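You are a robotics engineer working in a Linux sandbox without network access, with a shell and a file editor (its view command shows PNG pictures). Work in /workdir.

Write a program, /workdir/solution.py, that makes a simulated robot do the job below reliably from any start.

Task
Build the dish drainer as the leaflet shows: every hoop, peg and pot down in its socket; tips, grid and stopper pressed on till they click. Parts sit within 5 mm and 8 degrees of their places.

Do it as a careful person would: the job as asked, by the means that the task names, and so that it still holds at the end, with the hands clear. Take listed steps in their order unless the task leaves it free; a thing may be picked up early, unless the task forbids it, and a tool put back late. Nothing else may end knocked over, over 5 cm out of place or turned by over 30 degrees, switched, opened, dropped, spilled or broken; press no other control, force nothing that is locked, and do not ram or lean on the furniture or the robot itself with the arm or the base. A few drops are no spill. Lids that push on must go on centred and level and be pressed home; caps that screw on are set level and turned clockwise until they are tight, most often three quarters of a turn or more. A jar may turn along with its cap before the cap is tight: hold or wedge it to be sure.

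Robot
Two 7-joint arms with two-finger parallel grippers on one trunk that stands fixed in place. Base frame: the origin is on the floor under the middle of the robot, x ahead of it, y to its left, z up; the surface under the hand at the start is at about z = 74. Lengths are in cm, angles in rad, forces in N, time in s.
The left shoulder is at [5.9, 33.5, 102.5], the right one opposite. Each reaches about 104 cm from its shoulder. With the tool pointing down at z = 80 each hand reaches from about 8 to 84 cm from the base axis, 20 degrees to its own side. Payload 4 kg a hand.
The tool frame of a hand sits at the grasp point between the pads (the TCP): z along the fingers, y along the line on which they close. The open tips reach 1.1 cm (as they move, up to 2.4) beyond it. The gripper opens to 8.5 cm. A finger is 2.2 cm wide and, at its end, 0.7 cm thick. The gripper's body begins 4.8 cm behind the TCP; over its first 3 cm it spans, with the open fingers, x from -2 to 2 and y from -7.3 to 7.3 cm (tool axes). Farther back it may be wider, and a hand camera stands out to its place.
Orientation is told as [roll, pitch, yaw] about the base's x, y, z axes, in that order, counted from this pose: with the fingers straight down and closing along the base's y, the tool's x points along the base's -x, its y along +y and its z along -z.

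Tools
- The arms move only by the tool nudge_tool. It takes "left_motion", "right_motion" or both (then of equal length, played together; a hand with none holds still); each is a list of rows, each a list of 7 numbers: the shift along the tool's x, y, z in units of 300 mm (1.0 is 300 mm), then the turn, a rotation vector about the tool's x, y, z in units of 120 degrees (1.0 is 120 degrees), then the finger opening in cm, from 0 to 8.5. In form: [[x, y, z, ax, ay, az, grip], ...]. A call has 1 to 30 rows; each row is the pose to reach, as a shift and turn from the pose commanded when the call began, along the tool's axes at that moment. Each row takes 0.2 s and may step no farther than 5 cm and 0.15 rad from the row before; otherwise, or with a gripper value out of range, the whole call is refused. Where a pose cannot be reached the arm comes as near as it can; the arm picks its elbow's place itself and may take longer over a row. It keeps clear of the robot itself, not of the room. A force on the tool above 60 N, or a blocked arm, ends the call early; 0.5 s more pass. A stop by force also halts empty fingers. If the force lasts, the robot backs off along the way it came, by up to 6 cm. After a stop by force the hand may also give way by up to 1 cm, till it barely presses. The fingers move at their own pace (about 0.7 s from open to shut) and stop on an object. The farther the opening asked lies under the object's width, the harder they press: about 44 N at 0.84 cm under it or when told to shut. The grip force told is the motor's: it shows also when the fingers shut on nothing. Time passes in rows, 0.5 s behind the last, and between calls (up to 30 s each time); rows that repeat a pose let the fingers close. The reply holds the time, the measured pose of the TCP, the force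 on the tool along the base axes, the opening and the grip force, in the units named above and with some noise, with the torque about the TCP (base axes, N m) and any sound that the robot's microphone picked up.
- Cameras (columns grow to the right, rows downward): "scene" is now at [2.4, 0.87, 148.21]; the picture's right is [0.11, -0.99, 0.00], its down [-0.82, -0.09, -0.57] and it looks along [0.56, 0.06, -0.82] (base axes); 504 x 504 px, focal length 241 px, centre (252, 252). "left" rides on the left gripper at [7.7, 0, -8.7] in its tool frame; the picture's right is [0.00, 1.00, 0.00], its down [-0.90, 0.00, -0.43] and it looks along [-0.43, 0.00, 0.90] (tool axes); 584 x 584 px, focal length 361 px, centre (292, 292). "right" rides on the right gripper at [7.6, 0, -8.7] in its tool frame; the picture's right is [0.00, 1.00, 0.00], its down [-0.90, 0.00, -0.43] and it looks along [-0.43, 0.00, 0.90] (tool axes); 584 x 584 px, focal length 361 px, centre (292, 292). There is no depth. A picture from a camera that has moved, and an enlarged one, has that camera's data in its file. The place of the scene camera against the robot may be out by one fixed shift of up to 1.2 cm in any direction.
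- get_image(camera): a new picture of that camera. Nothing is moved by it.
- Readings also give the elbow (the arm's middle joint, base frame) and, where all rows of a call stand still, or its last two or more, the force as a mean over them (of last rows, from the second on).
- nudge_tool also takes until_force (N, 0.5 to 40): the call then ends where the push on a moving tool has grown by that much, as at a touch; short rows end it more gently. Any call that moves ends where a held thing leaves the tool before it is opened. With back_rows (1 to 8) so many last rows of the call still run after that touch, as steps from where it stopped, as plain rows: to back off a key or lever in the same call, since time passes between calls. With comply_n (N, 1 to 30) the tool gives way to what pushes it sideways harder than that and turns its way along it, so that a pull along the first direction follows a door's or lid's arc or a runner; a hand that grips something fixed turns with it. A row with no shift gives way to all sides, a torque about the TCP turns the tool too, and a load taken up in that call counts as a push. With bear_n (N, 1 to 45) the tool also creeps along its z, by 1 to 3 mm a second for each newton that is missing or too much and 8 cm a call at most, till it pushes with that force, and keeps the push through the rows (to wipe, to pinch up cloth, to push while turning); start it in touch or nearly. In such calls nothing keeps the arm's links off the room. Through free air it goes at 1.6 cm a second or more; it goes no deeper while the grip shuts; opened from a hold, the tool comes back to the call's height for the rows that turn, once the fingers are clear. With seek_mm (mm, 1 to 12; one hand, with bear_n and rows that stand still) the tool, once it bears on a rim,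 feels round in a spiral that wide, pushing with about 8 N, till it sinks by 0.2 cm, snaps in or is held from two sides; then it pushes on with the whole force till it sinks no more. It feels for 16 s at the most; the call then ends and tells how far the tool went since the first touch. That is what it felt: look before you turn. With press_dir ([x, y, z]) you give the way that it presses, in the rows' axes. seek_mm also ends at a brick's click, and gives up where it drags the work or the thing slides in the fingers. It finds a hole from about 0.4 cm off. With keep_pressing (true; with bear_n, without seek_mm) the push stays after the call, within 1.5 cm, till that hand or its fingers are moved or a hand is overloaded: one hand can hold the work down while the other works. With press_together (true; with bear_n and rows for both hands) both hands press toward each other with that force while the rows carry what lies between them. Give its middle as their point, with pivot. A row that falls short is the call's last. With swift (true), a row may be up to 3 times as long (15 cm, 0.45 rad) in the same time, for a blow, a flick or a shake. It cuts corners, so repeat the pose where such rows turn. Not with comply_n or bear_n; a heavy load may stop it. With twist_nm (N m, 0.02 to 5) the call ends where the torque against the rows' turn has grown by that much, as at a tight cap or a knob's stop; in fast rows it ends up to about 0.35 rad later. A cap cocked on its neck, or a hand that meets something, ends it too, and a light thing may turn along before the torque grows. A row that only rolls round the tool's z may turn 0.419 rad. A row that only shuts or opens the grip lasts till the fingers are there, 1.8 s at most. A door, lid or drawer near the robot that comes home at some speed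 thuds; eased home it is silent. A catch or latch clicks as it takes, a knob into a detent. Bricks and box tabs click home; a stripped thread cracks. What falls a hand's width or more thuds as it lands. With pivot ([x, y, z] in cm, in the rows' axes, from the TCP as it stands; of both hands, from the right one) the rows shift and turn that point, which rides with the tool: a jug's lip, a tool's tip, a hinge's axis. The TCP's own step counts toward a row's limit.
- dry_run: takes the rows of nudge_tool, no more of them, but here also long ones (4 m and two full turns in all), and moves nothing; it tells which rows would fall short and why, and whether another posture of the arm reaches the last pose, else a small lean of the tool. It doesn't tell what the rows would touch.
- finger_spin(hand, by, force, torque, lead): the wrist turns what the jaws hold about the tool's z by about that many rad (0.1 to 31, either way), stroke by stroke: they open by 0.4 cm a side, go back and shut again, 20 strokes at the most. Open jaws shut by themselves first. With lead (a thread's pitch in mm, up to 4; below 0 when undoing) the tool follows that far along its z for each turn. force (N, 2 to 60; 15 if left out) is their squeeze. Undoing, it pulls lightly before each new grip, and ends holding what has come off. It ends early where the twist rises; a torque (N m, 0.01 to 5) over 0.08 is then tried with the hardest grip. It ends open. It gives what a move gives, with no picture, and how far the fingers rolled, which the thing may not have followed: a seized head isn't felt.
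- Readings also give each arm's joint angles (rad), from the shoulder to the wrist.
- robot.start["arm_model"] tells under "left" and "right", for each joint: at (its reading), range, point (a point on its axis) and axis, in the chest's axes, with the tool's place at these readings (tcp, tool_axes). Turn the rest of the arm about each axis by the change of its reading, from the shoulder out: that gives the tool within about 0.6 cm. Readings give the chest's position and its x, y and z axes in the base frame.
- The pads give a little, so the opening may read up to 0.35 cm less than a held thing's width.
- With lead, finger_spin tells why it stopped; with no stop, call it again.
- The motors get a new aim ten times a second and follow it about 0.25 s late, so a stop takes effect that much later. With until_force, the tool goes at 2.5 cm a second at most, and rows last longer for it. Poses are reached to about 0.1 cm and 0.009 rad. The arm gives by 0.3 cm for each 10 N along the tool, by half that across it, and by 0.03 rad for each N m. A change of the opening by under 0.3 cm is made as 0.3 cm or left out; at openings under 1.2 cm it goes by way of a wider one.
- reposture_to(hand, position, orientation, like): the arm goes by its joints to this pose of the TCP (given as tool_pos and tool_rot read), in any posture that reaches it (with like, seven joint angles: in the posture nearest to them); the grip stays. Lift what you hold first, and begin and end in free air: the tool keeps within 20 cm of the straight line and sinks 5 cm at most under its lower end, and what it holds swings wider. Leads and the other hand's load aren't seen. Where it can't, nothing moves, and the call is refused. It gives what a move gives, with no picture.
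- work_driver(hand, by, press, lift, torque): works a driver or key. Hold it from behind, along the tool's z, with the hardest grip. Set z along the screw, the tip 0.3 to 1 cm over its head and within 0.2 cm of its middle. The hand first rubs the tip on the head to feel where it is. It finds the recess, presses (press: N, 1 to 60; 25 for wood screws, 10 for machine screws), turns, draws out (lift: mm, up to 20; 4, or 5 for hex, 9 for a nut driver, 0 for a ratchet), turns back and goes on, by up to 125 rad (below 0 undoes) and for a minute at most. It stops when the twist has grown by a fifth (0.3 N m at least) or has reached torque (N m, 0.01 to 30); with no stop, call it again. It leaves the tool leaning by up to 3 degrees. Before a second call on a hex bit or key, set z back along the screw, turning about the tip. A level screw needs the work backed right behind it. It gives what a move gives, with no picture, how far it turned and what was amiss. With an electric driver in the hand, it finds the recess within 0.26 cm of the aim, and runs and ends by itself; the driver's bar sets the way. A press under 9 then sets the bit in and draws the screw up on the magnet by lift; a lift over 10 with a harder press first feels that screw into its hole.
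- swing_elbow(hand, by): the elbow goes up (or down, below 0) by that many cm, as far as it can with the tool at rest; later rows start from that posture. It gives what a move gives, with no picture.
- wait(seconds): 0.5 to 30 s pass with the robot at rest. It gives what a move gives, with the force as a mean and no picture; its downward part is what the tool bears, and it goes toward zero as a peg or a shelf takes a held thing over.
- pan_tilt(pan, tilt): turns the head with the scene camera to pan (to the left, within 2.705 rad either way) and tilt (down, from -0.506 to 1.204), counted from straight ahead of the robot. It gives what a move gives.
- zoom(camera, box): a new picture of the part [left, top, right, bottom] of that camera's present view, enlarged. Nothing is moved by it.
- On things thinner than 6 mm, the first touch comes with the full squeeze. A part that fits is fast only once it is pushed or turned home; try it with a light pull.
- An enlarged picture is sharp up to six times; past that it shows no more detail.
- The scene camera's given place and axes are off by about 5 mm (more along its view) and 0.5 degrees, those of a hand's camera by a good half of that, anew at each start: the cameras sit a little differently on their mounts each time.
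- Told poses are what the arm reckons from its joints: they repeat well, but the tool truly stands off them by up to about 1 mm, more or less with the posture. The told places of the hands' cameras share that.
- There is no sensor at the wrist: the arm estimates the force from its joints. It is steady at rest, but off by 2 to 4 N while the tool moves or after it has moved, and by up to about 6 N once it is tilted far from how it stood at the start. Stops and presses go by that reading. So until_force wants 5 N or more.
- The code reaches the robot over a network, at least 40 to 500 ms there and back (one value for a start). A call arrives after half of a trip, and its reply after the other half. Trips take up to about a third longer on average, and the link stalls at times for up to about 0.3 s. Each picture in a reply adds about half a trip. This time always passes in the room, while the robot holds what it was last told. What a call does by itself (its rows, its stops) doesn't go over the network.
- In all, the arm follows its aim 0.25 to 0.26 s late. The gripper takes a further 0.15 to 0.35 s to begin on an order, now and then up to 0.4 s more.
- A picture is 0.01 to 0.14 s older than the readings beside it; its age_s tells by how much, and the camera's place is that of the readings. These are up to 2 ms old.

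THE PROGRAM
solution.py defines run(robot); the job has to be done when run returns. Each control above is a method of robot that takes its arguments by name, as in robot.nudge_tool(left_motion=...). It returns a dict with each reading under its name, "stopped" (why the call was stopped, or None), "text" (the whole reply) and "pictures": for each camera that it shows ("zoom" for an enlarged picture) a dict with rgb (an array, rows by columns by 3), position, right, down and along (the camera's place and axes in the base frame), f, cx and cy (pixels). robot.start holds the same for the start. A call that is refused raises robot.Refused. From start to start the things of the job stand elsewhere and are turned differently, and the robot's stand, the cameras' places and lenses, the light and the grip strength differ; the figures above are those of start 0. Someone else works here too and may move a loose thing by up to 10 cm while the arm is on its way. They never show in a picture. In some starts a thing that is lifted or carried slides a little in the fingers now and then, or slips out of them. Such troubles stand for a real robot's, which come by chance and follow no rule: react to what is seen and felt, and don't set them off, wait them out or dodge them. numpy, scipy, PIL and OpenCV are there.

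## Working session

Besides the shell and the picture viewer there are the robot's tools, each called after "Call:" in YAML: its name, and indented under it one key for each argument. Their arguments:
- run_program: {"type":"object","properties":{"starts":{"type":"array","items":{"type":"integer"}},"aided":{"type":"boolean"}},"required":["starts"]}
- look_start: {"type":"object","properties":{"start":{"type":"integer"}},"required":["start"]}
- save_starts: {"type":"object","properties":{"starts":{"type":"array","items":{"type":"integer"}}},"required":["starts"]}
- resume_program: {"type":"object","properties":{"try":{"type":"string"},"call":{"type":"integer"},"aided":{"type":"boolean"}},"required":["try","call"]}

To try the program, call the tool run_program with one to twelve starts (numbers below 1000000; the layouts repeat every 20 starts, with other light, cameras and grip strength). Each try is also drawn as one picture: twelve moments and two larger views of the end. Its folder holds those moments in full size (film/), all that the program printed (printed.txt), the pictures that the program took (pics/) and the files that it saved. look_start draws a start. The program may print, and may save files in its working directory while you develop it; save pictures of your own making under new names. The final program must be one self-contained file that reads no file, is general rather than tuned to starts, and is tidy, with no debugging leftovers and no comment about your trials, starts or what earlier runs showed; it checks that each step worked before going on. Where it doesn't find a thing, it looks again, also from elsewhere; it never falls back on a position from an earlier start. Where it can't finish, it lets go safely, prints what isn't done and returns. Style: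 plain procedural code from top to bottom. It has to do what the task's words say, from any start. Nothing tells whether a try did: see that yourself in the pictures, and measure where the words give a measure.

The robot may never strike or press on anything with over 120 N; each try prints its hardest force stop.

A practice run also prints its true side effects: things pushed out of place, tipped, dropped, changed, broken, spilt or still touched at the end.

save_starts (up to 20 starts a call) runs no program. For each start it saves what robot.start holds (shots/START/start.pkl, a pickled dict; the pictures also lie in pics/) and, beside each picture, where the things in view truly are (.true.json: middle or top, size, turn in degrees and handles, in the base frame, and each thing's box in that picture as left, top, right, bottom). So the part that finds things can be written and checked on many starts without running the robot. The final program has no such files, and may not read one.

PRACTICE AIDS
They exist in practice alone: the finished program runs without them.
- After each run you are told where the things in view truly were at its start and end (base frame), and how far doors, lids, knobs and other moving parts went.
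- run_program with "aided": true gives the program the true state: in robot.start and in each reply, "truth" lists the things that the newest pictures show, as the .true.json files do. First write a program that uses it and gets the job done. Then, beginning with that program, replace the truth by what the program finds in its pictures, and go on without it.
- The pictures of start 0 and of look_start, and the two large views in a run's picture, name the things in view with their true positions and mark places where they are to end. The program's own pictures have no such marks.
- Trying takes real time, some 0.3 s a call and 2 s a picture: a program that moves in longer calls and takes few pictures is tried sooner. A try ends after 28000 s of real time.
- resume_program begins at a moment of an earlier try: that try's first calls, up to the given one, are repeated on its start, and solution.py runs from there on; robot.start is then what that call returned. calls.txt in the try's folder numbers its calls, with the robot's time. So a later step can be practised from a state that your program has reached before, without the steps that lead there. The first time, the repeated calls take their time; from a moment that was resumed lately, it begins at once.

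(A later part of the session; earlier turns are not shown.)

```bash
cd /workdir; cat src/head.py src/debug.py src/motion.py src/shapes.py
```

```text
"""Builds the dish drainer in the order of its leaflet. Lengths are in cm, angles in rad, forces in N."""

import contextlib
import functools
import itertools
import re

import cv2
import numpy as np
from scipy.optimize import least_squares
from scipy.spatial.transform import Rotation

WORLD = {}
SIDE = {"left": 1, "right": -1}
TABLE = 74.0
FINGERS_DOWN = np.diag([-1.0, 1.0, -1.0])
CUBE = np.array(list(itertools.product((-1.0, 1.0), repeat=3)))
UP = np.array([0.0, 0.0, 1.0])
SHOULDER = {hand: np.array([6.0, 33.5 * side, 102.5]) for hand, side in SIDE.items()}
UPPER_ARM, FOREARM, WRIST = 42.1, 31.4, 31.0

# The base, with x towards its pot rings. A socket is (middle of its top, inner and outer radius of its top).
BASE_HALF = np.array([16.5, 12.0])
BASE_FLOOR = 0.7
SOCKETS = {("hoop", k, side): (np.array([-13.8 + 3.5 * k, 4.0 + 4.5 * side, 2.6]), 0.66, 0.87)
           for k in range(6) for side in (-1, 1)}
SOCKETS.update({("peg", k): (np.array([-12.5 + 7.5 * k, -7.8, 2.6]), 0.79, 1.015) for k in range(3)})
SOCKETS[("drain",)] = (np.array([11.7, -8.5, 1.63]), 1.02, 1.35)
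SOCKETS[("ring", 0)] = (np.array([11.7, 6.8, 2.37]), 2.88, 3.14)
SOCKETS[("ring", 1)] = (np.array([11.7, -1.2, 2.37]), 2.88, 3.14)

# The boards that hold the hoops and the pegs, with x away from the robot. A holder is (x, y, radius).
BOARD_HALF = np.array([16.0, 12.0])
BOARD_TOP = 0.8
HOOP_HOLDERS = [(x, y, 0.75) for x in (-12, -3, 3, 12) for y in (-7.5, 0, 7.5)]
PEG_HOLDERS = [(x, 0, 0.85) for x in (-11.5, -5.33, 0.85)]
LEAFLET_LEAN = np.eye(4)
LEAFLET_LEAN[:3, :3] = Rotation.from_rotvec([0, 0.52, 0]).as_matrix()

# Each kind of part: how many there are, its colour, and the tilts in degrees at which it can lie at rest.
COUNTS = {"stopper": 1, "tall hoop": 3, "low hoop": 3, "peg": 3, "tip": 3, "cutlery pot": 1, "grid": 1, "brush pot": 1}
COLOUR = {"stopper": "black", "tall hoop": "white", "low hoop": "teal", "peg": "white", "tip": "orange",
          "cutlery pot": "white", "grid": "teal", "brush pot": "teal"}
RESTS = {"stopper": (0, 53, 113, 180), "tall hoop": (0, 90), "low hoop": (0, 90), "peg": (0, 90),
         "tip": (0, 90, 135, 180), "cutlery pot": (0, 90, 180), "grid": (0,), "brush pot": (0, 90, 180)}
# The opening of a hollow part: (its height, the way it faces along the axis, inner and outer radius of its rim).
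MOUTH = {"tip": (0.0, -1, 0.55, 1.05), "cutlery pot": (9.8, 1, 2.35, 2.65), "brush pot": (6.6, 1, 2.35, 2.65)}

# The leaflet's steps, in order: where each part's foot ends on the base, and how deep each kind goes in.
SEATS = {("stopper", 0): (11.7, -8.5, 0.78)}
SEATS.update({("tall hoop", k): (-13.8 + 3.5 * k, 4.0, 0.7) for k in range(3)})
SEATS.update({("low hoop", k): (-3.3 + 3.5 * k, 4.0, 0.7) for k in range(3)})
SEATS.update({("peg", k): (-12.5 + 7.5 * k, -7.8, 0.7) for k in range(3)})
SEATS.update({("tip", k): (-12.5 + 7.5 * k, -7.8, 10.7) for k in range(3)})
SEATS.update({("cutlery pot", 0): (11.7, 6.8, 0.7), ("grid", 0): (11.7, 6.8, 9.65), ("brush pot", 0): (11.7, -1.2, 0.7)})
DEPTH = {"stopper": 0.85, "tall hoop": 1.9, "low hoop": 1.9, "peg": 1.9, "tip": 0.8,
         "cutlery pot": 1.67, "grid": 0.85, "brush pot": 1.67}
CARRIER = {"tip": "peg", "grid": "cutlery pot"}
CLICKS = ("stopper", "tip", "grid")
# Where the pads take a part: (its width, the stretch of its height that has this width, the heights to aim at).
GRIPS = {"stopper": (1.56, (1.6, 2.55), (2.0,)), "tall hoop": (1.2, (2.0, 9.0), (7.0,)),
         "low hoop": (1.2, (2.0, 5.7), (4.4,)), "peg": (1.44, (2.0, 10.0), (8.8, 7.3)),
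         "tip": (2.1, (0.0, 1.35), (0.7,)), "cutlery pot": (5.3, (0.2, 9.8), (8.6, 7.2)),
         "grid": (6.0, (0.0, 1.25), (0.65,)), "brush pot": (5.3, (0.2, 6.6), (5.4, 4.2))}
# The most that a part may lean when it is let go and still fall upright.
RIGHTS_ITSELF = {"stopper": 10, "tip": 30, "cutlery pot": 0, "grid": 55, "brush pot": 0}


import pickle, os, sys
np.set_printoptions(suppress=True, linewidth=200, precision=2)
LOG = sys.stdout if os.environ.get('OFFLINE') else open('log.txt', 'w')
COUNT = [0]
def note(*a):
    print(*a, file=LOG); LOG.flush()
def trace(hand, goal, r, options):
    t = tool_pose(hand)
    extra = [l[:60] for l in r['text'].split('\n') if not l.startswith(('left_', 'right_', 'chest', 'head', 'time', 'left joints', 'right joints', 'stop'))]
    note(' .', r['time_s'], hand[0], t[:3, 3], 'e', t[:3, 3] - goal[:3, 3], (turn_vector(t[:3, :3] @ goal[:3, :3].T) * 1000).round(), 'F', r[hand + '_ft_force'], 'op', r[hand + '_opening'], 'q', reading(hand, 'joint angles'), options or '', (r['stopped'] or '')[11:75], extra or '')
def keep(picture, reply):
    COUNT[0] += 1
    picture['n'] = COUNT[0]
    picture['truth'] = reply.get('truth')
    pickle.dump({k: v for k, v in picture.items() if k != 'tone'}, open('p%03d.pkl' % COUNT[0], 'wb'))
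    return picture
DEBUG = bool(os.environ.get('DEBUG'))

NAMES={'drain stopper':'stopper','glass peg':'peg','peg tip':'tip','cutlery grid':'grid'}
TRUTH=[]
def truth_gap(kind, frame):
    m = middle_of(kind, frame)
    ts = [t for t in TRUTH if NAMES.get(t['name'], t['name']) == kind]
    if not ts: return ''
    t = min(ts, key=lambda t: np.linalg.norm(t['centre'] - m))
    return 'T %s tilt %.0f/%s' % (m - t['centre'], np.degrees(tilt_of(frame)), t['tilt'])
_keep = keep
def keep(picture, reply):
    if reply.get('truth'):
        new = reply['truth']
        if WORLD.get('truth_time', -9) > WORLD['reading']['time_s'] - 1.5:
            new = new + [o for o in TRUTH if not any(o['name'] == t['name'] and np.allclose(o['centre'], t['centre'], atol=0.4) for t in new)]
        TRUTH[:] = new
        WORLD['truth_time'] = WORLD['reading']['time_s']
    note('PIC', COUNT[0] + 1, picture['camera'])
    picture['world'] = {k: WORLD.get(k) for k in ('base', 'mount', 'grey', 'boards', 'leaflet')}
    picture['world']['parts'] = [{k: v for k, v in p.items() if k != 'pictures'} for p in WORLD['parts']]
    picture['world']['held'] = WORLD['held'] and (WORLD['held']['hand'], WORLD['held']['part']['kind'], WORLD['held']['in_hand'])
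    return _keep(picture, reply)
def summary():
    robot = WORLD['robot']; T = []
    if WORLD['base'] is not None and 'truth' in robot.start:
        for pts in ([[-17, -13, 0], [17, 13, 12]], [[9, -11, 0], [14, -6, 3]]):
            snapshot('scene', apply(WORLD['base'], box_round(np.mean(pts, 0), np.ptp(pts, axis=0) / 2)))
        base = next((t for t in TRUTH if t['name'] == 'drainer base'), None)
        bad = []
        if base:
            B = pose([*base['centre'][:2], 74], yawed(np.radians(base['yaw'])))
            B = min([B, B @ pose(rotation=yawed(np.pi))], key=lambda f: gap_between(f, WORLD['base'])[1])
            for step, xyz in SEATS.items():
                c = middle_of(step[0], B @ pose(xyz)); ts = [t for t in TRUTH if NAMES.get(t['name'], t['name']) == step[0]]
                if not ts:
                    if step[0] != 'stopper': bad.append((step, 'unseen'))
                    continue
                t = min(ts, key=lambda t: np.linalg.norm(t['centre'] - c)); d = t['centre'] - c
                if np.hypot(*d[:2]) > 0.4 or abs(d[2]) > 0.2 or t['tilt'] > 4: bad.append((step, d.round(1).tolist(), t['tilt']))
        note('RESULT', 'OK' if base and not bad else 'BAD', bad, 'unclicked', [p['place'] for p in WORLD['parts'] if p['place'] and p['kind'] in CLICKS and not p['clicked']])
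    note('END', WORLD['reading']['time_s'], COUNT[0], 'pictures')


# ---------------------------------------------------------------- geometry

def unit(v):
    v = np.asarray(v, float)
    return v / (np.linalg.norm(v, axis=-1, keepdims=True) + 1e-12)


def turn(vector):
    """Rotation matrix of a rotation vector."""
    return cv2.Rodrigues(np.asarray(vector, float).reshape(3, 1))[0]


def turn_vector(matrix):
    return Rotation.from_matrix(matrix).as_rotvec()


def pose(position=(0, 0, 0), rotation=None):
    result = np.eye(4)
    result[:3, 3] = position
    if rotation is not None:
        result[:3, :3] = rotation
    return result


def inverse(frame):
    return pose(-frame[:3, :3].T @ frame[:3, 3], frame[:3, :3].T)


def apply(frame, points):
    return np.asarray(points, float) @ frame[:3, :3].T + frame[:3, 3]


def shifted(frame, shift):
    return pose(frame[:3, 3] + shift, frame[:3, :3])


def yawed(angle):
    return turn([0, 0, angle])


def pointing_down(yaw, pitch=0.0, roll=0.0):
    return Rotation.from_euler("xyz", [roll, pitch, yaw]).as_matrix() @ FINGERS_DOWN


def gap_between(a, b):
    """Distance and angle between two poses."""
    cosine = (np.trace(a[:3, :3].T @ b[:3, :3]) - 1) / 2
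    return np.linalg.norm(a[:3, 3] - b[:3, 3]), np.arccos(np.clip(cosine, -1, 1))


def blend(a, b, share):
    spin = turn_vector(a[:3, :3].T @ b[:3, :3])
    return pose(a[:3, 3] + share * (b[:3, 3] - a[:3, 3]), a[:3, :3] @ turn(share * spin))


def subdivide(start, waypoints, step, angle):
    poses = []
    for goal in waypoints:
        distance, swing = gap_between(start, goal)
        count = int(np.ceil(max(distance / step, swing / angle) - 0.001))
        poses += [blend(start, goal, k / count) for k in range(1, count + 1)]
        start = goal
    return poses


# ---------------------------------------------------------------- arms

def order(control, **arguments):
    """Calls a control of the robot, keeps its readings and counts the clicks that it heard."""
    reply = getattr(WORLD["robot"], control)(**arguments)
    if "left_tool_pos" in reply:
        WORLD["reading"] = reply
    WORLD["clicks"] += sum(line.startswith("heard") and ("snap" in line or "click" in line)
                           for line in reply["text"].splitlines())
    return reply


def reading(hand, name):
    return np.array(WORLD["reading"][hand + "_" + name], float)[()]


def tool_pose(hand):
    roll, pitch, yaw = reading(hand, "tool_rot")
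    return pose(reading(hand, "tool_pos"), pointing_down(yaw, pitch, roll))


def rows_to(hand, poses):
    origin = inverse(WORLD["aim"][hand])
    return [[*map(float, local[:3, 3] / 30), *map(float, turn_vector(local[:3, :3]) / np.radians(120)),
             WORLD["opening"][hand]] for local in (origin @ goal for goal in poses)]


def move(hand, waypoints, opening=None, step=4.0, rest=0, pressing=False, **options):
    """Takes the tool through the waypoints. Returns why it stopped early, if it did."""
    if opening is not None:
        WORLD["opening"][hand] = float(np.clip(opening, 0, 8.5))
    poses = subdivide(WORLD["aim"][hand], waypoints, step, 0.14) or waypoints[-1:]
    poses += poses[-1:] * rest
    while poses:
        count = next((n for n, goal in enumerate(poses[:30]) if gap_between(WORLD["aim"][hand], goal)[1] > 2.9), 30)
        batch, poses = poses[:count], poses[count:]
        reply = order("nudge_tool", **{hand + "_motion": rows_to(hand, batch)}, **options)
        distance, swing = gap_between(batch[-1], tool_pose(hand))
        trace(hand, batch[-1], reply, options)
        if reply["stopped"] or not pressing and (distance > 0.6 or swing > 0.04):
            WORLD["aim"][hand] = tool_pose(hand)
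            return reply["stopped"] or "fell short"
        WORLD["aim"][hand] = blend(batch[-1], tool_pose(hand), 0.0 if pressing else 0.25)
    return None


def set_fingers(hand, opening):
    move(hand, [WORLD["aim"][hand]], opening, rest=1)
    return float(reading(hand, "opening"))


def take_over(robot):
    WORLD.clear()
    WORLD.update(robot=robot, reading=robot.start, base=None, parts=[], boards={}, leaflet=None, grey={}, clicks=0,
                 held=None, busy=None, shunned=[], posture={}, unexplored=True)
    WORLD["aim"] = {hand: tool_pose(hand) for hand in SIDE}
    WORLD["opening"] = {hand: 8.5 for hand in SIDE}


# ---------------------------------------------------------------- shapes
# A piece is a convex body of revolution: (frame, rings), each ring a height and a radius.
# A solid is an upright slab with rounded corners: (frame, half sizes of its core, corner radius).

def frame_along(origin, axis):
    """A frame with its z along the axis and its y level."""
    axis = unit(axis)
    return pose(origin, yawed(np.arctan2(axis[1], axis[0])) @ turn([0, np.arccos(np.clip(axis[2], -1, 1)), 0]))


def lathe(*rings):
    return np.eye(4), np.array(rings, float)


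def rod(start, end, radius):
    length = np.linalg.norm(np.subtract(end, start))
    return frame_along(start, np.subtract(end, start)), np.array([[0, radius], [length, radius]])


def hoop_pieces(height):
    bend = [(2.25 + 2.25 * np.cos(a), height - 2.85 + 2.25 * np.sin(a)) for a in np.linspace(0, np.pi / 2, 4)]
    line = [(0, y, z) for y, z in [(4.5, 1.9)] + bend + [(-y, z) for y, z in bend[::-1]] + [(-4.5, 1.9)]]
    return ([rod((0, y, 0), (0, y, 1.9), 0.42) for y in (-4.5, 4.5)]
            + [rod(a, b, 0.6) for a, b in zip(line, line[1:])])


def piece_points(piece, count=32):
    frame, rings = piece
    angles = np.arange(count) * 2 * np.pi / count
    return apply(frame, np.concatenate([np.c_[r * np.cos(angles), r * np.sin(angles), np.full(count, z)]
                                        for z, r in rings]))


def piece_solid(piece):
    frame, rings = piece
    low, high = rings[0, 0], rings[-1, 0]
    return frame @ pose([0, 0, (low + high) / 2]), np.array([0, 0, (high - low) / 2]), rings[:, 1].max()


def block(low, high, radius=0.0):
    low, high = np.minimum(low, high), np.maximum(low, high)
    return pose((low + high) / 2), (high - low) / 2 - [radius, radius, 0], radius


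def placed(frame, solids):
    return [(frame @ own, half, radius) for own, half, radius in solids]


def packed(solids):
    frames, halves, radii = (np.array(column, np.float32) for column in zip(*solids))
    return frames[:, :3, :3], -np.einsum("ni,nij->nj", frames[:, :3, 3], frames[:, :3, :3]), halves, radii


def distances(pack, points):
    """Signed distance of each point (columns) from each solid (rows)."""
    rotations, shifts, halves, radii = pack
    beyond = np.abs(np.asarray(points, np.float32) @ rotations + shifts[:, None]) - halves[:, None]
    x, y, z = beyond[..., 0], beyond[..., 1], beyond[..., 2]
    side = np.hypot(np.maximum(x, 0), np.maximum(y, 0)) + np.minimum(np.maximum(x, y), 0) - radii[:, None]
    return np.hypot(np.maximum(side, 0), np.maximum(z, 0)) + np.minimum(np.maximum(side, z), 0)


def piece_surface(piece, spacing):
    frame, rings = piece
    profile = np.r_[[[rings[0, 0], 0]], rings, [[rings[-1, 0], 0]]]
    steps = [np.linspace(a, b, int(np.linalg.norm(b - a) / spacing) + 1, endpoint=False)
             for a, b in zip(profile, profile[1:])]
    return np.concatenate([piece_points((frame, [ring]), int(6.3 * ring[1] / spacing) + 2)
                           for ring in np.concatenate(steps)])


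PIECES = {
    "stopper": [lathe((0, 0.63), (0.12, 0.75), (0.85, 0.75)), lathe((0.85, 1.4), (1.15, 1.4)),
                lathe((1.15, 0.7), (2.5, 0.78), (2.7, 0.6))],
    "tall hoop": hoop_pieces(11.47),
    "low hoop": hoop_pieces(8.17),
    "peg": [lathe((0, 0.42), (0.12, 0.52), (1.9, 0.52)), lathe((1.9, 0.72), (10.0, 0.72)),
            lathe((10.0, 0.47), (10.7, 0.47), (10.8, 0.37))],
    "tip": [lathe((0, 1.05), (0.85, 1.05), (1.35, 1.0), (1.88, 0.56))],
    "cutlery pot": [lathe((0, 2.47), (0.2, 2.65), (9.8, 2.65))],
    "grid": [lathe((0, 3.0), (0.85, 3.0), (1.25, 2.95))],
    "brush pot": [lathe((0, 2.47), (0.2, 2.65), (6.6, 2.65))],
}
CLOUDS = {kind: [piece_points(piece) for piece in pieces] for kind, pieces in PIECES.items()}
HEIGHT = {kind: np.concatenate(clouds)[:, 2].max() for kind, clouds in CLOUDS.items()}
SURFACE = {kind: np.concatenate([piece_surface(piece, 0.4 if HEIGHT[kind] < 3 else 0.8) for piece in pieces])
           for kind, pieces in PIECES.items()}


def finger_length(opening):
    """How far the fingertips reach beyond the TCP."""
    return np.sqrt(5.75 ** 2 - (opening / 2 - 0.57) ** 2) - 3.3


def gripper_solids(opening):
    """Fingers, links, body, wrist and, last, the camera, in the tool frame."""
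    w, tip = opening / 2, finger_length(opening)
    solids = []
    for s in (-1, 1):
        solids += [block([-1.1, s * w, tip - 3.75], [1.1, s * (w + 0.75), tip]),
                   block([-1.1, s * (w + 0.75), tip - 3.75], [1.1, s * (w + 1.5), tip - 1.7]),
                   block([-1.4, s * (w + 0.2), tip - 4.4], [1.4, s * (w + 2.3), tip - 3.75]),
                   block([-1.95, s * (w + 0.2), -4.8], [1.95, s * (w + 3.1), tip - 4.4])]
    near, far = max(w + 3.1, 4.8), max(w + 2.8, 6.0)
    return solids + [block([-1.95, -near, -6.3], [1.95, near, -4.8]),
                     block([-1.95, -far, -10.5], [1.95, far, -6.3]),
                     block([-3.9, -3.9, -25], [3.9, 3.9, -7.8], 3.9),
                     block([-5.5, -5.5, -36], [5.5, 5.5, -25], 5.5),
                     block([-5.7, -1.4, -13.3], [-3, 1.4, -8.3]),
                     block([3, -4.5, -19], [7.6, 4.5, -13.5]),
                     block([4.5, -1.4, -13.5], [9.8, 1.4, -7.7])]


def robot_solids(hand, tool, opening, elbow):
    wrist = apply(tool, [0, 0, -WRIST])
    return ([piece_solid(rod(SHOULDER[hand], elbow, 6.0)), piece_solid(rod(elbow, wrist, 5.5))]
            + placed(tool, gripper_solids(opening)))


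def arm_solids(hand):
    return robot_solids(hand, tool_pose(hand), reading(hand, "opening"), reading(hand, "elbow"))


def part_solids(kind, frame):
    return placed(frame, [piece_solid(piece) for piece in PIECES[kind]])


def middle_of(kind, frame):
    return apply(frame, [0, 0, HEIGHT[kind] / 2])


def lowest(kind, frame):
    return apply(frame, np.concatenate(CLOUDS[kind]))[:, 2].min()


def tilt_of(frame):
    return np.arccos(np.clip(frame[2, 2], -1, 1))


def fixture_solids():
    """The base with its sockets, the table, the boards and the leaflet."""
    table = block([-50, -150, TABLE - 10], [200, 150, TABLE])
    if WORLD["base"] is None:
        return [table]
    solids = [block([*-BASE_HALF, 0], [*BASE_HALF, BASE_FLOOR], 1.5)]
    for s in (-1, 1):
        solids += [block([-BASE_HALF[0] + 1, s * BASE_HALF[1], 0], [BASE_HALF[0] - 1, s * (BASE_HALF[1] - 0.4), 1.5]),
                   block([s * BASE_HALF[0], -BASE_HALF[1] + 1, 0], [s * (BASE_HALF[0] - 0.4), BASE_HALF[1] - 1, 1.5])]
    solids += [block([x - r, y - r, 0], [x + r, y + r, z], r) for (x, y, z), _, r in SOCKETS.values()]
    solids = placed(WORLD["base"], solids) + [table]
    for frame, holders in WORLD["boards"].values():
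        solids += placed(frame, [block([*-BOARD_HALF, 0], [*BOARD_HALF, BOARD_TOP], 1.0)]
                         + [block([x - r, y - r, 0], [x + r, y + r, 2.4], r) for x, y, r in holders])
    return solids + leaflet_solids()


def leaflet_solids():
    if WORLD["leaflet"] is None:
        return []
    return (placed(WORLD["leaflet"] @ LEAFLET_LEAN, [block([-0.4, -21.5, 0], [1.5, 21.5, 30.5])])
            + placed(WORLD["leaflet"], [block([0, -21.5, 0], [16, 21.5, 1])]))


def scene_solids(leave_out=None):
    """Everything known to stand on the table."""
    return fixture_solids() + [solid for part in WORLD["parts"] if part is not leave_out
                               for solid in part_solids(part["kind"], part["pose"])]


def floor_height(points):
    """Height of the table, a board or the base's floor under these points."""
    heights = np.full(np.shape(points)[:-1], TABLE)
    plates = [(frame, BOARD_HALF, BOARD_TOP) for frame, _ in WORLD["boards"].values()]
    for frame, half, top in plates + [(WORLD["base"], BASE_HALF, BASE_FLOOR)]:
        heights[(np.abs(apply(inverse(frame), points)[..., :2]) < half).all(-1)] = TABLE + top
    return heights


def surface_points(half, radius, spacing):
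    """Points all over a solid's surface, in its own frame."""
    size = half + [radius, radius, 0]
    counts = np.ceil(2 * size / spacing).astype(int) + 1
    grid = np.stack(np.meshgrid(*(np.linspace(-1, 1, count) for count in counts), indexing="ij"), -1).reshape(-1, 3)
    points = grid[np.abs(grid).max(1) > 0.999] * size
    core = np.clip(points[:, :2], -half[:2], half[:2])
    out = points[:, :2] - core
    points[:, :2] = core + out * np.minimum(1, radius / (np.linalg.norm(out, axis=1, keepdims=True) + 1e-9))
    return points
```

```bash
cd /workdir; cat src/sight.py; cat src/parts.py | head -150
```

```text
# ---------------------------------------------------------------- pictures

def develop(camera, raw):
    """A picture with its camera's told pose and the robot's state at that moment."""
    axes = np.array([raw["right"], raw["down"], raw["along"]], float).T
    picture = dict(camera=camera, f=raw["f"], centre=np.array([raw["cx"], raw["cy"]], float),
                   told=pose(raw["position"], Rotation.from_matrix(axes).as_matrix()),
                   rgb=np.asarray(raw["rgb"], np.uint8), size=len(raw["rgb"]),
                   tools={hand: tool_pose(hand) for hand in SIDE},
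                   arms=[solid for hand in SIDE for solid in arm_solids(hand)[:-1 if hand == camera else None]],
                   openings={hand: float(reading(hand, "opening")) for hand in SIDE})
    red, green, blue = np.log(cv2.GaussianBlur(picture["rgb"].astype(np.float32), (0, 0), 0.8) + 8).transpose(2, 0, 1)
    picture["tone"] = np.dstack([(red + green + blue) / 3, red - green, green - blue])
    return picture


def eye(picture):
    return picture["told"] @ WORLD["mount"][picture["camera"]]


def project(picture, points, frame=None):
    local = apply(inverse(eye(picture) if frame is None else frame), points)
    return picture["centre"] + picture["f"] * local[..., :2] / np.maximum(local[..., 2:], 0.5)


def on_level(picture, pixels, height):
    """Where the rays through these pixels meet a level plane."""
    frame = eye(picture)
    flat = (np.asarray(pixels, float) - picture["centre"]) / picture["f"]
    rays = np.concatenate([flat, np.ones_like(flat[..., :1])], -1) @ frame[:3, :3].T
    return frame[:3, 3] + rays * (height - frame[2, 3]) / np.minimum(rays[..., 2:], -0.05)


def in_frame(picture, pixels, margin=2):
    return ((pixels > margin) & (pixels < picture["size"] - margin)).all(-1)


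def sample(image, pixels):
    grid = (np.asarray(pixels) - 0.5).astype(np.float32)
    flat = grid.reshape(-1, 2)
    padded = np.pad(flat, ((0, -len(flat) % 1024), (0, 0))).reshape(-1, 1024, 2)
    values = cv2.remap(image, padded, None, cv2.INTER_LINEAR, borderMode=cv2.BORDER_REPLICATE)
    return values.reshape(-1, *image.shape[2:])[:len(flat)].reshape(grid.shape[:-1] + image.shape[2:])


def level_grid(xs, ys, height):
    return np.stack(np.broadcast_arrays(xs[:, None], ys[None, :], height), -1).astype(float)


def snapshot(camera, points=None):
    """A new picture; enlarged round the given points, if there are any."""
    raw = WORLD["robot"].start["pictures"][camera]
    if points is not None:
        size = len(raw["rgb"])
        told = WORLD["scene_pose"] if camera == "scene" else tool_pose(camera) @ WORLD["camera_place"][camera]
        view = dict(centre=np.array([raw["cx"], raw["cy"]]), f=raw["f"])
        pixels = np.clip(project(view, points, told @ WORLD["mount"][camera]), 0, size)
        low, high = pixels.min(0), pixels.max(0)
        half = np.clip((high - low).max() / 2, size / 12, size / 2)
        if half < 0.45 * size:
            middle = np.clip((low + high) / 2, half, size - half)
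            reply = order("zoom", camera=camera, box=[*map(float, middle - half), *map(float, middle + half)])
            return keep(develop(camera, reply["pictures"]["zoom"]), reply)
    reply = order("get_image", camera=camera)
    return keep(develop(camera, reply["pictures"][camera]), reply)


def box_round(centre, half):
    return np.asarray(centre, float) + CUBE * half


def viewing_pose(hand, point, distance, rotation, row=-0.25):
    """The tool pose that shows the point above the fingers in the hand's picture."""
    place = WORLD["camera_place"][hand]
    ray = unit(rotation @ place[:3, :3] @ [0, row, 1])
    return pose(np.asarray(point) - distance * ray - rotation @ place[:3, 3], rotation)


def set_up_cameras():
    pictures = {camera: develop(camera, raw) for camera, raw in WORLD["robot"].start["pictures"].items()}
    WORLD["mount"] = {camera: np.eye(4) for camera in pictures}
    WORLD["camera_place"] = {hand: inverse(tool_pose(hand)) @ pictures[hand]["told"] for hand in SIDE}
    WORLD["scene_pose"] = pictures["scene"]["told"]


# ---------------------------------------------------------------- the base

def find_base_roughly(picture):
    """The pose of the grey tray on the warmer table, up to a half turn."""
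    cell = 0.5
    xs, ys = np.arange(0, 110, cell), np.arange(-60, 70, cell)
    pixels = project(picture, level_grid(xs, ys, TABLE + 1.2))
    warmth = sample(picture["tone"], pixels)[..., 1:].sum(-1)
    wood = np.percentile(warmth[60:160, 40:-40], 70)
    greyness = (np.clip((wood - warmth) / 0.2, 0, 2) - 1).astype(np.float32) * in_frame(picture, pixels)
    span = np.arange(-48, 49) * cell
    best = (-np.inf, None)
    for angle in np.radians(np.arange(0, 180, 3)):
        local = np.abs(level_grid(span, span, 0) @ yawed(angle))[..., :2] - BASE_HALF
        edge = local.max(-1)
        inner, outer = (edge < 0) & (edge > -2.5), (edge > 0.5) & (edge < 2.5)
        kernel = inner / inner.sum() - outer / outer.sum() + 0.5 * (edge < 0) / (edge < 0).sum()
        score = cv2.filter2D(greyness, -1, kernel.astype(np.float32), borderType=cv2.BORDER_CONSTANT)
        i, j = np.unravel_index(score.argmax(), score.shape)
        if score[i, j] > best[0]:
            best = (score[i, j], pose([xs[i], ys[j], TABLE], yawed(angle)))
    return best[1] if best[0] > 1.0 else None


def ring_response(picture, base, socket, reach, cell):
    """How well a socket's bright top ring fits at each place within reach of where it should be."""
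    centre, inner, outer = SOCKETS[socket]
    span = np.arange(-round((outer + 0.2) / cell), round((outer + 0.2) / cell) + 1) * cell
    wide = np.arange(-(len(span) // 2 + round(reach / cell)), len(span) // 2 + round(reach / cell) + 1) * cell
    pixels = project(picture, apply(base, level_grid(wide, wide, 0) + centre))
    patch = cv2.GaussianBlur(sample(picture["tone"][..., 0].copy(), pixels), (0, 0), 0.8)
    slopes = np.array(np.gradient(patch, cell))
    slopes = slopes / (np.hypot(*slopes) + 0.8) * in_frame(picture, pixels) * sample(picture["clear"], pixels)
    offsets = level_grid(span, span, 0)[..., :2]
    radius = np.linalg.norm(offsets, axis=-1) + 1e-9
    profile = np.exp(-(radius - inner) ** 2 / 0.005) / inner - np.exp(-(radius - outer) ** 2 / 0.005) / outer
    profile /= np.abs(profile).sum()
    return sum(cv2.matchTemplate(slopes[k].astype(np.float32), (profile * offsets[..., k] / radius).astype(np.float32),
                                 cv2.TM_CCORR) for k in (0, 1))


def socket_marks(picture, base, reach=0.5, swing=0.0):
    """Finds the sockets near where the base's pose puts them. Returns (score, {socket: pixel})."""
    cell = 0.05
    parts = [solid for part in WORLD["parts"] for solid in part_solids(part["kind"], part["pose"])]
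    picture["clear"] = 1 - cover(picture, picture["arms"] + parts)
    shown = {}
    for socket, (centre, _, outer) in SOCKETS.items():
        pixels = project(picture, apply(base, piece_points((pose(centre), [(0, outer)]), 16)))
        shown[socket] = np.mean(in_frame(picture, pixels) * sample(picture["clear"], pixels))
    sockets = [socket for socket in SOCKETS if shown[socket] > 0.35]
    if not sockets:
        return 0.0, {}
    slack = int(np.ceil(swing * 17 / cell)) + 5
    steps = round(reach / cell)
    maps = [ring_response(picture, base, socket, (steps + slack) * cell, cell) for socket in sockets]
    widened = [cv2.dilate(cv2.GaussianBlur(m, (0, 0), 1.0), np.ones((5, 5))) for m in maps]
    centres = np.array([SOCKETS[socket][0] for socket in sockets])
    best = (-np.inf, None)
    for angle in np.linspace(-swing, swing, 2 * int(swing / 0.008) + 1):
        corners = np.round((centres @ yawed(angle).T - centres)[:, :2] / cell).astype(int) + slack
        total = sum(m[i:i + 2 * steps + 1, j:j + 2 * steps + 1] for m, (i, j) in zip(widened, corners))
        if total.max() > best[0]:
            best = (total.max(), corners + np.unravel_index(total.argmax(), total.shape))
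    marks = {}
    for socket, centre, response, (i, j) in zip(sockets, centres, maps, best[1]):
        window = response[i - 4:i + 5, j - 4:j + 5]
        di, dj = np.unravel_index(window.argmax(), window.shape)
        i, j = i + di - 4, j + dj - 4
        if response[i, j] > 0.1 + 0.1 * shown[socket]:
            peak = np.array([i + vertex(*response[i - 1:i + 2, j]), j + vertex(*response[i, j - 1:j + 2])])
            marks[socket] = project(picture, apply(base, centre + [*(peak - steps - slack) * cell, 0]))
    return best[0] / sum(shown[socket] for socket in sockets), marks


def vertex(before, peak, after):
    """Offset of the top of a parabola through three equally spaced values."""
    return np.clip((before - after) / (2 * np.minimum(before - 2 * peak + after, -1e-9)), -1, 1)


def socket_misses(picture, marks, base, frame):
    """Sideways misses of the marks, in cm at the sockets."""
    points = apply(base, [SOCKETS[socket][0] for socket in marks])
    scale = np.linalg.norm(points - frame[:3, 3], axis=1, keepdims=True) / picture["f"]
    return ((project(picture, points, frame) - np.array(list(marks.values()))) * scale).ravel()


def slid(base, change):
    return pose(base[:3, 3] + [change[0], change[1], 0], yawed(change[2]) @ base[:3, :3])


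def fit_base(picture, marks, base):
    """The base's pose on the table that explains the marks."""
    def misses(change):
        return np.r_[socket_misses(picture, marks, slid(base, change), eye(picture)) / 0.04, change / [3, 3, 0.02]]
    return slid(base, least_squares(misses, np.zeros(3), loss="soft_l1").x)


def calibrate(sightings, base):
    """Fits the cameras' mounts and the base's pose to the sockets seen from several poses."""
    cameras = sorted({picture["camera"] for picture, _ in sightings})

    def unpack(values):
        mounts = values[3:3 + 6 * len(cameras)].reshape(-1, 6)
        return slid(base, values[:3]), dict(zip(cameras, mounts)), values[3 + 6 * len(cameras):].reshape(-1, 3)

    def misses(values):
        moved, mounts, sags = unpack(values)
        result = [sags.ravel() / 0.06]
        for camera, mount in mounts.items():
            result.append(mount / ([1.2] * 3 + [0.012] * 3 if camera == "scene" else [0.25, 0.25, 0.5] + [0.005] * 3))
        for (picture, marks), sag in zip(sightings, sags):
            mount = mounts[picture["camera"]]
            frame = shifted(picture["told"] @ pose(mount[:3], turn(mount[3:])), sag)
            result.append(socket_misses(picture, marks, moved, frame) / 0.025)
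        return np.concatenate(result)

    start = np.zeros(3 + 6 * len(cameras) + 3 * len(sightings))
    start = least_squares(misses, start, x_scale="jac").x
    fit = least_squares(misses, start, loss="soft_l1", x_scale="jac")
    base, mounts, sags = unpack(fit.x)
    WORLD["mount"].update({camera: pose(mount[:3], turn(mount[3:])) for camera, mount in mounts.items()})
    note("calibration", np.median(np.abs(fit.fun)), {c: (m * [1, 1, 1, 1000, 1000, 1000]).round(2) for c, m in mounts.items()}, np.abs(sags).max())
    return base


# ---------------------------------------------------------------- finding parts

def ramp(values, zero, one):
    return np.clip((values - zero) / (one - zero), 0, 1)


def colour_map(picture, colour):
    """How much each pixel looks like the colour, judged against the grey of the base."""
    if colour not in picture:
        light, red, yellow = (picture["tone"] - WORLD["grey"][picture["camera"]]).astype(np.float32).transpose(2, 0, 1)
        warmth = (red + yellow) / 0.36
        plain = ramp(red, -0.2, -0.08)
        picture[colour] = {
            "teal": lambda: ramp(red, -0.08, -0.4),
            "orange": lambda: ramp(warmth, 1.7, 2.7),
            "wood": lambda: ramp(warmth, 0.55, 0.75) * ramp(warmth, 1.7, 1.45) * ramp(light, -0.5, -0.3),
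            "black": lambda: plain * ramp(warmth, 0.85, 0.55) * ramp(light, -0.3, -0.65),
            "white": lambda: (plain * ramp(warmth, 0.95, 0.65) * ramp(light, -1.2, -0.7)
                              * ramp(warmth + np.maximum(light, 0), 0.1, 0.3)),
        }[colour]()
    return picture[colour]


def in_sight(camera, points, pack):
    """Which points are not hidden from the camera's place by the solids."""
    lengths = np.linalg.norm(camera - points, axis=1)
    rays = (camera - points) / lengths[:, None]
    middle = points.mean(0)
    spread = np.linalg.norm(points - middle, axis=1).max() + 1.5
    near = distances(pack, np.linspace(middle, camera, int(lengths.mean() / 2) + 2)).min(1) < spread
    along, seen = np.full(len(points), 0.35), np.ones(len(points), bool)
    if near.any():
        pack = [column[near] for column in pack]
        for _ in range(24):
            todo = np.flatnonzero(seen & (along < lengths - 3))
            if not len(todo):
                break
            gaps = distances(pack, points[todo] + along[todo, None] * rays[todo]).min(0)
            seen[todo] = gaps > 0.06
            along[todo] += np.maximum(gaps, 0.25)
    return seen


def outline(picture, kind, frame, pack):
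    """The visible outline of a part: its points, their pixels, their outward normals, and the share they make up."""
    camera = eye(picture)
    starts, ends = [], []
    for cloud in CLOUDS[kind]:
        points = apply(frame, cloud)
        corners = cv2.convexHull(project(picture, points, camera).astype(np.float32), returnPoints=False).ravel()
        starts.append(points[corners])
        ends.append(points[np.roll(corners, -1)])
    firsts = np.cumsum([0] + [len(corners) for corners in starts[:-1]])
    starts, ends = np.concatenate(starts), np.concatenate(ends)
    anchors = project(picture, starts, camera)
    sides = project(picture, ends, camera) - anchors
    normals = unit(sides[:, ::-1] * [1, -1])
    run = np.r_[0, np.cumsum(np.linalg.norm(sides, axis=1))]
    count = 60 + 15 * len(firsts)
    side, share = np.divmod(np.interp((np.arange(count) + 0.5) / count * run[-1], run, np.arange(len(run))), 1)
    side = side.astype(int)
    points = starts[side] + share[:, None] * (ends - starts)[side]
    pixels = project(picture, points, camera)
    depths = (pixels + 1.5 * normals[side]) @ normals.T - (normals * anchors).sum(1)
    outer = (np.maximum.reduceat(depths, firsts, axis=1) > 0).all(1)
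    seen = outer & in_frame(picture, pixels, 5)
    if seen.any():
        seen[seen] = in_sight(camera[:3, 3], points[seen], pack)
    return points[seen], pixels[seen], normals[side][seen], seen.sum() / max(outer.sum(), 1)


def find_edges(picture, colour, pixels, normals, reach, scale):
    """For each pixel, the offset along its normal to the best edge of that colour, and how clear the edge is."""
    step = max(0.5, 0.015 * scale)
    blur = max(1.0, 0.035 * scale) / step
    side = int(np.ceil(max(2.0, 0.1 * scale) / step))
    count = int(np.ceil(max(reach * scale, 1.5) / step)) + 1
    offsets = np.arange(-count - 2 * side, count + 2 * side + 1) * step
    lines = pixels[:, None] + offsets[:, None] * normals[:, None]
    profile = sample(picture["rgb"], lines).astype(np.float32) + 8
    profile = cv2.GaussianBlur(profile / profile.mean(1, keepdims=True), (2 * int(2.5 * blur) + 1, 1), blur)
    slope = np.gradient(profile, axis=1) * 3.5 * blur
    grey = slope.mean(-1)
    strength = np.sqrt(grey ** 2 + 5 * ((slope - grey[..., None]) ** 2).sum(-1))
    strength *= (grey > 0) | (colour != "black")
    likeness = cv2.blur(sample(colour_map(picture, colour), lines), (side | 1, 1))
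    inside, outside = likeness[:, side:-3 * side], likeness[:, 3 * side:-side]
    floor, tolerance = {"white": (0.3, 0.5), "black": (0.0, 0.5)}.get(colour, (0.0, 0.85))
    strength, offsets = strength[:, 2 * side:-2 * side], offsets[2 * side:-2 * side]
    clarity = strength / (strength + 0.15) * (floor + (1 - floor) * inside) * (1 - tolerance * outside)
    before, peak, after = strength[:, :-2], strength[:, 1:-1], strength[:, 2:]
    clarity = clarity[:, 1:-1] * (peak >= before) * (peak >= after)
    best = (clarity * np.exp(-0.7 * (offsets[1:-1] / offsets[-1]) ** 2)).argmax(1)
    at = np.arange(len(best)), best
    return offsets[1:-1][best] + step * vertex(before[at], peak[at], after[at]), clarity[at]


def belief(frame, shifts, turns, axes=np.eye(3), pivot=None):
    """What is known of a pose beforehand: its spreads along and about the axes, turning about the pivot."""
    return frame, np.r_[shifts, turns], axes, frame[:3, 3] if pivot is None else np.asarray(pivot, float)


def blockers(pictures, leave_out=None):
    solids = scene_solids(leave_out)
    return [(picture, packed(solids + picture["arms"])) for picture in pictures]


def fit_part(kind, views, prior, reaches, frame=None):
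    """The pose at which the part's outline lies best on the edges in the pictures."""
    expected, spreads, axes, pivot = prior
    frame = expected if frame is None else frame
    grip = apply(inverse(expected), pivot)
    stiffness = np.kron(np.eye(2), axes.T) / spreads[:, None]
    size = 6 + 2 * len(views)
    for reach in reaches:
        centre = apply(frame, grip)
        rows, misses, weights = [np.zeros((0, size))], [[]], [[]]
        for k, (picture, pack) in enumerate(views):
            points, pixels, normals, share = outline(picture, kind, frame, pack)
            if len(points) < 6:
                continue
            camera = eye(picture)
            local = apply(inverse(camera), points)
            scale = picture["f"] / local[:, 2]
            offsets, clarity = find_edges(picture, COLOUR[kind], pixels, normals, reach, scale.mean())
            ways = np.c_[normals, -(normals * local[:, :2]).sum(1) / local[:, 2]] @ camera[:3, :3].T
            row = np.zeros((len(points), size))
            row[:, :3], row[:, 3:6], row[:, 6 + 2 * k:8 + 2 * k] = ways, np.cross(points - centre, ways), normals
            rows.append(row)
            misses.append(offsets / scale)
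            weights.append(clarity ** 2 * share * 60 / len(points) / (0.03 ** 2 + (0.5 / scale) ** 2))
        rows, misses, weights = np.concatenate(rows), np.concatenate(misses), np.concatenate(weights)
        held = np.diag(np.r_[np.zeros(6), np.full(size - 6, 1 / 0.06 ** 2)])
        held[:6, :6] = stiffness.T @ stiffness
        pull = -held[:, :6] @ np.r_[centre - pivot, turn_vector(frame[:3, :3] @ expected[:3, :3].T)]
        change = np.zeros(size)
        for width in np.geomspace(reach, max(reach / 4, 0.04), 5):
            trust = weights / (1 + ((misses - rows @ change) / width) ** 2) ** 2
            change = np.linalg.solve(rows.T * trust @ rows + held, rows.T @ (trust * misses) + pull)
        rotation = turn(change[3:6]) @ frame[:3, :3]
        frame = pose(centre + change[:3] - rotation @ grip, rotation)
    return frame


def hollowness(kind, views, frame):
    """Above zero if the part's mouth looks darker than its rim, and its other end does not."""
    height, facing, inner, outer = MOUTH[kind]
    angles = np.arange(16) * np.pi / 8
```

```bash
cd /workdir; sed -n '151,400p' src/parts.py
```

```text
    circle = np.c_[np.cos(angles), np.sin(angles), np.zeros(16)]
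    total, weight = 0.0, 0.1
    for sign in (1, -1):
        end = frame @ pose([0, 0, height if sign > 0 else HEIGHT[kind] - height])
        rim = apply(end, np.linspace(inner - 0.05, outer - 0.05, 4)[:, None, None] * circle)
        hole = apply(end, np.concatenate([circle * inner * 0.3, circle * inner * 0.65]))
        for picture, pack in views:
            camera = eye(picture)[:3, 3]
            squareness = sign * facing * end[:3, 2] @ unit(camera - end[:3, 3])
            if (squareness > 0.15 and in_frame(picture, project(picture, rim)).all()
                    and in_sight(camera, hole, pack).all()):
                edge, middle = (sample(picture["tone"], project(picture, points))[..., 0] for points in (rim, hole))
                contrast = np.median(edge.max(0)) - middle.mean() + middle.std()
                if DEBUG: note("   hollow", kind, round(np.degrees(tilt_of(frame))), sign, round(squareness, 2), round(float(contrast), 2))
                total += sign * squareness * np.clip((contrast - 0.17) / 0.1, -1, 1)
                weight += squareness
    return total / weight


def match(kind, views, frame):
    """How well the pictures bear out the part at this pose (0 to 1), and how many whole outlines that rests on."""
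    total, weight = 0.0, 0.0
    for picture, pack in views:
        points, pixels, normals, share = outline(picture, kind, frame, pack)
        if len(points) >= 6:
            scale = picture["f"] / np.linalg.norm(points.mean(0) - eye(picture)[:3, 3])
            offsets, clarity = find_edges(picture, COLOUR[kind], pixels, normals, 0.22, scale)
            shift = np.linalg.solve(normals.T * clarity @ normals + 0.05 * len(points) * np.eye(2),
                                    normals.T @ (clarity * offsets))
            near = np.exp(-0.5 * (offsets - normals @ shift) ** 2 / ((0.06 * scale) ** 2 + 0.5 ** 2))
            total += share * np.mean(ramp(clarity, 0.08, 0.35) * near)
            weight += share
    return total / (weight + 0.02), weight


def resting(kind, rotation, position, floor):
    """The pose with this rotation, its middle over the position, and its lowest point on the floor."""
    frame = pose(-rotation @ [0, 0, HEIGHT[kind] / 2], rotation)
    return shifted(frame, [position[0], position[1], floor - lowest(kind, frame)])


def rest_rotations(kind):
    rotations = []
    for tilt in np.radians(RESTS[kind]):
        upright = abs(np.sin(tilt)) < 0.01
        if "hoop" in kind:
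            headings = np.arange(12 if upright else 24) * np.pi / 12
        else:
            headings = [0] if upright else np.arange(0, 2 * np.pi, np.pi / (4 if HEIGHT[kind] < 3 else 8))
        rotations += [yawed(heading) @ turn([0, tilt, 0]) for heading in headings]
    return rotations


def cover(picture, solids):
    """Where the solids show in the picture."""
    mask = np.zeros((picture["size"],) * 2, np.float32)
    view = inverse(eye(picture))
    for frame, half, radius in solids:
        local = apply(view @ frame, surface_points(half + 0.1, radius, max(radius / 2, half.max() / 3)))
        pixels = project(picture, local[local[:, 2] > 1], np.eye(4))
        if len(pixels) > 2:
            cv2.fillConvexPoly(mask, cv2.convexHull(pixels.astype(np.int32)), 1)
    return mask


def colour_volume(pictures, colour, xs, ys, zs):
    """For each place in a block of space, how well the pictures agree that something unknown has the colour."""
    points = np.stack(np.meshgrid(zs, xs, ys, indexing="ij"), -1)[..., [1, 2, 0]]
    known = leaflet_solids()[:1] + [solid for part in WORLD["parts"] for solid in part_solids(part["kind"], part["pose"])]
    total, count = np.zeros(points.shape[:3], np.float32), np.full(points.shape[:3], 0.5, np.float32)
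    for picture in pictures:
        free = 1 - cover(picture, known + picture["arms"])
        free[[0, -1]] = free[:, [0, -1]] = 0
        both = sample(np.dstack([free * colour_map(picture, colour), free]), project(picture, points))
        total += both[..., 0]
        count += both[..., 1]
    return total / count


def probe_points(kind):
    """Points within the part, and points a little outside it."""
    pack = packed(part_solids(kind, np.eye(4)))
    points = np.random.default_rng(0).uniform([-4.5, -7, -1.5], [4.5, 7, HEIGHT[kind] + 1.5], (30000, 3))
    depth = distances(pack, points).min(0)
    return points[(depth < -0.25) & (depth > -0.9)][:40], points[(depth > 0.9) & (depth < 1.4)][:60]


def likely_places(kind, pictures, low, high, count):
    """The places where the colours suggest the part, each with the poses worth trying there."""
    cell, pad = 0.5, 20
    xs, ys = (np.arange(low[k] - pad * cell, high[k] + pad * cell, cell) for k in (0, 1))
    zs = TABLE + 0.25 + np.arange(0, max(HEIGHT[kind] + 1, 6 if "pot" in kind else 3), cell)
    volume = colour_volume(pictures, COLOUR[kind], xs, ys, zs) ** 2
    grid = level_grid(xs[pad:-pad], ys[pad:-pad], TABLE)
    inner, outer = probe_points(kind)
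    rotations, maps = rest_rotations(kind), []
    for rotation in rotations:
        frame = resting(kind, rotation, (0, 0), 0.4)
        shell = apply(frame, outer)
        shell = shell[(shell[:, 2] > 0.4) & (shell[:, 2] < zs[-1] - TABLE)]
        means = [sum(volume[min(k, len(zs) - 1), pad + i:i - pad, pad + j:j - pad]
                     for i, j, k in np.round((points - [0, 0, 0.25]) / cell).astype(int)) / len(points)
                 for points in (apply(frame, inner), shell)]
        maps.append(means[0] - 0.8 * means[1])
    maps = np.array(maps) * (table_margin(grid) > 0)
    places = []
    while len(places) < count and maps.max() > 0.08:
        _, i, j = np.unravel_index(maps.argmax(), maps.shape)
        near = np.linalg.norm(grid - grid[i, j], axis=-1) < (1.6 if kind in ("tip", "stopper", "peg") else 3.0)
        scores, cells = maps[:, near].max(1), maps[:, near].argmax(1)
        chosen = [n for n in np.argsort(-scores) if HEIGHT[kind] < 3 or scores[n] > 0.75 * scores.max()]
        places.append((scores.max(), [resting(kind, rotations[n], grid[near][cells[n]], TABLE + 0.4)
                                      for n in chosen[:18 if HEIGHT[kind] < 3 else 4]]))
        maps[:, near] = 0
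    return places


def stands_in_holder(kind, frame):
    return ("hoop" in kind or kind == "peg") and tilt_of(frame) < 0.3


def rest_pose(kind, views, frames):
    """The best fit among the part's ways of resting that start from these poses, as (score, pose)."""
    fixtures = packed(fixture_solids())

    def hovering(frame):
        return 0.0 if stands_in_holder(kind, frame) else distances(fixtures, apply(frame, SURFACE[kind])).min()

    def fitted(frame, rise, lean, reaches, strictness=0.4):
        prior = belief(frame, [2, 2, rise], [lean, lean, 0.5], pivot=middle_of(kind, frame))
        frame = fit_part(kind, views, prior, reaches)
        score, weight = match(kind, views, frame)
        score = score * min(1.0, weight / 0.6) - strictness * ramp(abs(hovering(frame)), 0.15, 0.9)
        return score + (0.08 * hollowness(kind, views, frame) if kind in MOUTH and score > 0.2 else 0.0), frame

    def best(fits):
        return max(fits, key=lambda fit: fit[0])

    rough = sorted((fitted(frame, 0.4, 0.02, (0.9, 0.5), 0.0) for frame in frames), key=lambda fit: -fit[0])
    level, leaning = [], []
    for score, frame in rough[:3]:
        tilt = min(np.radians(RESTS[kind]), key=lambda rest: abs(rest - tilt_of(frame)))
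        rotation = turn(unit(np.cross(UP, frame[:3, 2])) * (tilt - tilt_of(frame))) @ frame[:3, :3]
        middle = middle_of(kind, frame)
        floors = set(floor_height(box_round(middle, np.ptp(apply(frame, SURFACE[kind]), axis=0) / 2 + 0.5)))
        for floor in {TABLE + BOARD_TOP} if stands_in_holder(kind, frame) else floors:
            level.append(fitted(resting(kind, rotation, middle, floor), 0.02, 0.003, (0.5, 0.3, 0.2)))
        if score > 0.15 and (max(floors) > TABLE or not WORLD["boards"]):
            frame = fitted(frame, 0.5, 0.6, (0.7, 0.5, 0.3, 0.3))[1]
            for _ in range(2):
                score, frame = fitted(shifted(frame, -hovering(frame) * UP), 0.06, 0.1, (0.3, 0.2))
            lean = np.abs(np.radians(RESTS[kind]) - tilt_of(frame)).min()
            if lean > (0.2 if kind in ("tip", "stopper") else 0.07):
                leaning.append((score - 0.02, frame))
    return best(level + leaning)


def search(kind, pictures, low, high, wanted):
    """Adds up to so many parts of the kind, found between the corners of a stretch of table, to the known ones."""
    views = blockers(pictures)
    fits = []
    for strength, frames in likely_places(kind, pictures, low, high, wanted + 3):
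        if sum(score > 0.6 for score, _ in fits) < wanted:
            fits.append(rest_pose(kind, views, frames))
            note("  fit", kind, round(float(strength), 2), round(fits[-1][0], 2), middle_of(kind, fits[-1][1]), round(np.degrees(tilt_of(fits[-1][1]))))
    found = []
    for score, frame in sorted(fits, key=lambda fit: -fit[0]):
        taken = [solid for part in WORLD["parts"] for solid in part_solids(part["kind"], part["pose"])]
        free = not taken or np.mean(distances(packed(taken), apply(frame, probe_points(kind)[0])).min(0) < 0) < 0.3
        if score > 0.35 and free and len(found) < wanted:
            found.append(dict(kind=kind, pose=frame, place=None, score=score))
            WORLD["parts"].append(found[-1])
    return found


# ---------------------------------------------------------------- table, leaflet and boards

def note_grey(picture):
    """Takes the colour of the base's floor as this camera's grey."""
    floor = level_grid(np.arange(-14.0, 8), np.array([-4.0, -3, 3, 4, 5]), BASE_FLOOR).reshape(-1, 3)
    WORLD["grey"][picture["camera"]] = np.median(sample(picture["tone"], project(picture, apply(WORLD["base"], floor))), 0)


def find_table(pictures):
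    """Maps how far each place is from the table's edge, and from anything that is not bare wood."""
    grid = level_grid(np.arange(0.0, 100), np.arange(-90.0, 90), TABLE)
    wood = np.max([sample(colour_map(picture, "wood") * (1 - cover(picture, picture["arms"])), project(picture, grid))
                   for picture in pictures], 0)
    wood = cv2.morphologyEx((wood > 0.5).astype(np.uint8), cv2.MORPH_OPEN, np.ones((3, 3)))
    _, labels, sizes, _ = cv2.connectedComponentsWithStats(wood)
    top = np.zeros_like(wood)
    large = wood * (sizes[labels, 4] > 0.15 * sizes[1:, 4].max())
    cv2.fillConvexPoly(top, cv2.convexHull(cv2.findNonZero(large)), 1)
    WORLD["table"] = np.dstack([cv2.distanceTransform(np.pad(mask, 1), cv2.DIST_L2, 5)[1:-1, 1:-1]
                                for mask in (top, wood & top)])


def table_margin(points, layer=0):
    return sample(WORLD["table"], np.asarray(points)[..., 1::-1] + [90.5, 0.5])[..., layer]


def find_leaflet(picture):
    """The pose of the leaflet's lower edge, from its pale margin against the table and the wall."""
    paleness = picture["tone"] @ np.float32([0.5, -1, -1])
    along = np.linspace(-1, 1, 25)
    edge = np.r_[np.c_[21 * along, 0 * along], np.c_[21.1 + 0 * along, 15 + 14 * along],
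                 np.c_[-21.1 + 0 * along, 15 + 14 * along]]
    inwards = np.repeat([[0, 1.0], [-1, 0], [1, 0]], 25, axis=0)
    places = level_grid(WORLD["base"][0, 3] + np.arange(12, 40, 0.6), np.arange(-30, 40, 0.6), TABLE)
    best = (0.08, None)
    for angle in np.arange(-0.4, 0.41, 0.02):
        frame = pose(rotation=yawed(angle)) @ LEAFLET_LEAN
        inner, outer = (sample(paleness, project(picture, places[:, :, None] + apply(
            frame, np.c_[np.zeros(75), edge + depth * inwards]))) for depth in (0.45, -0.9))
        score = np.clip(inner - outer, -0.2, 0.3).mean(-1)
        if score.max() > best[0]:
            best = (score.max(), pose(places.reshape(-1, 3)[score.argmax()], yawed(angle)))
    note("leaflet", best[0], best[1] is not None and (best[1][:2, 3], np.arctan2(best[1][1, 0], best[1][0, 0])))
    return best[1]


def find_boards():
    """Places the two boards under the hoops and pegs that stand in them."""
    standing = [part for part in WORLD["parts"] if part["place"] is None and stands_in_holder(part["kind"], part["pose"])]
    hoops = [part["pose"] for part in standing if "hoop" in part["kind"]]
    pegs = sorted((part["pose"][:3, 3] for part in standing if part["kind"] == "peg"), key=lambda foot: foot[0])
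    if len(hoops) == 6:
        way = sum(frame[:3, 1] * np.sign(frame[0, 1]) for frame in hoops)
        middle = np.mean([frame[:2, 3] for frame in hoops], 0)
        WORLD["boards"]["hoops"] = pose([*middle, TABLE], yawed(np.arctan2(way[1], way[0]))), HOOP_HOLDERS
    if len(pegs) == 3:
        way = unit(pegs[2] - pegs[0])
        middle = np.mean(pegs, 0) - PEG_HOLDERS[1][0] * way
        WORLD["boards"]["pegs"] = pose([*middle[:2], TABLE], yawed(np.arctan2(way[1], way[0]))), PEG_HOLDERS
```

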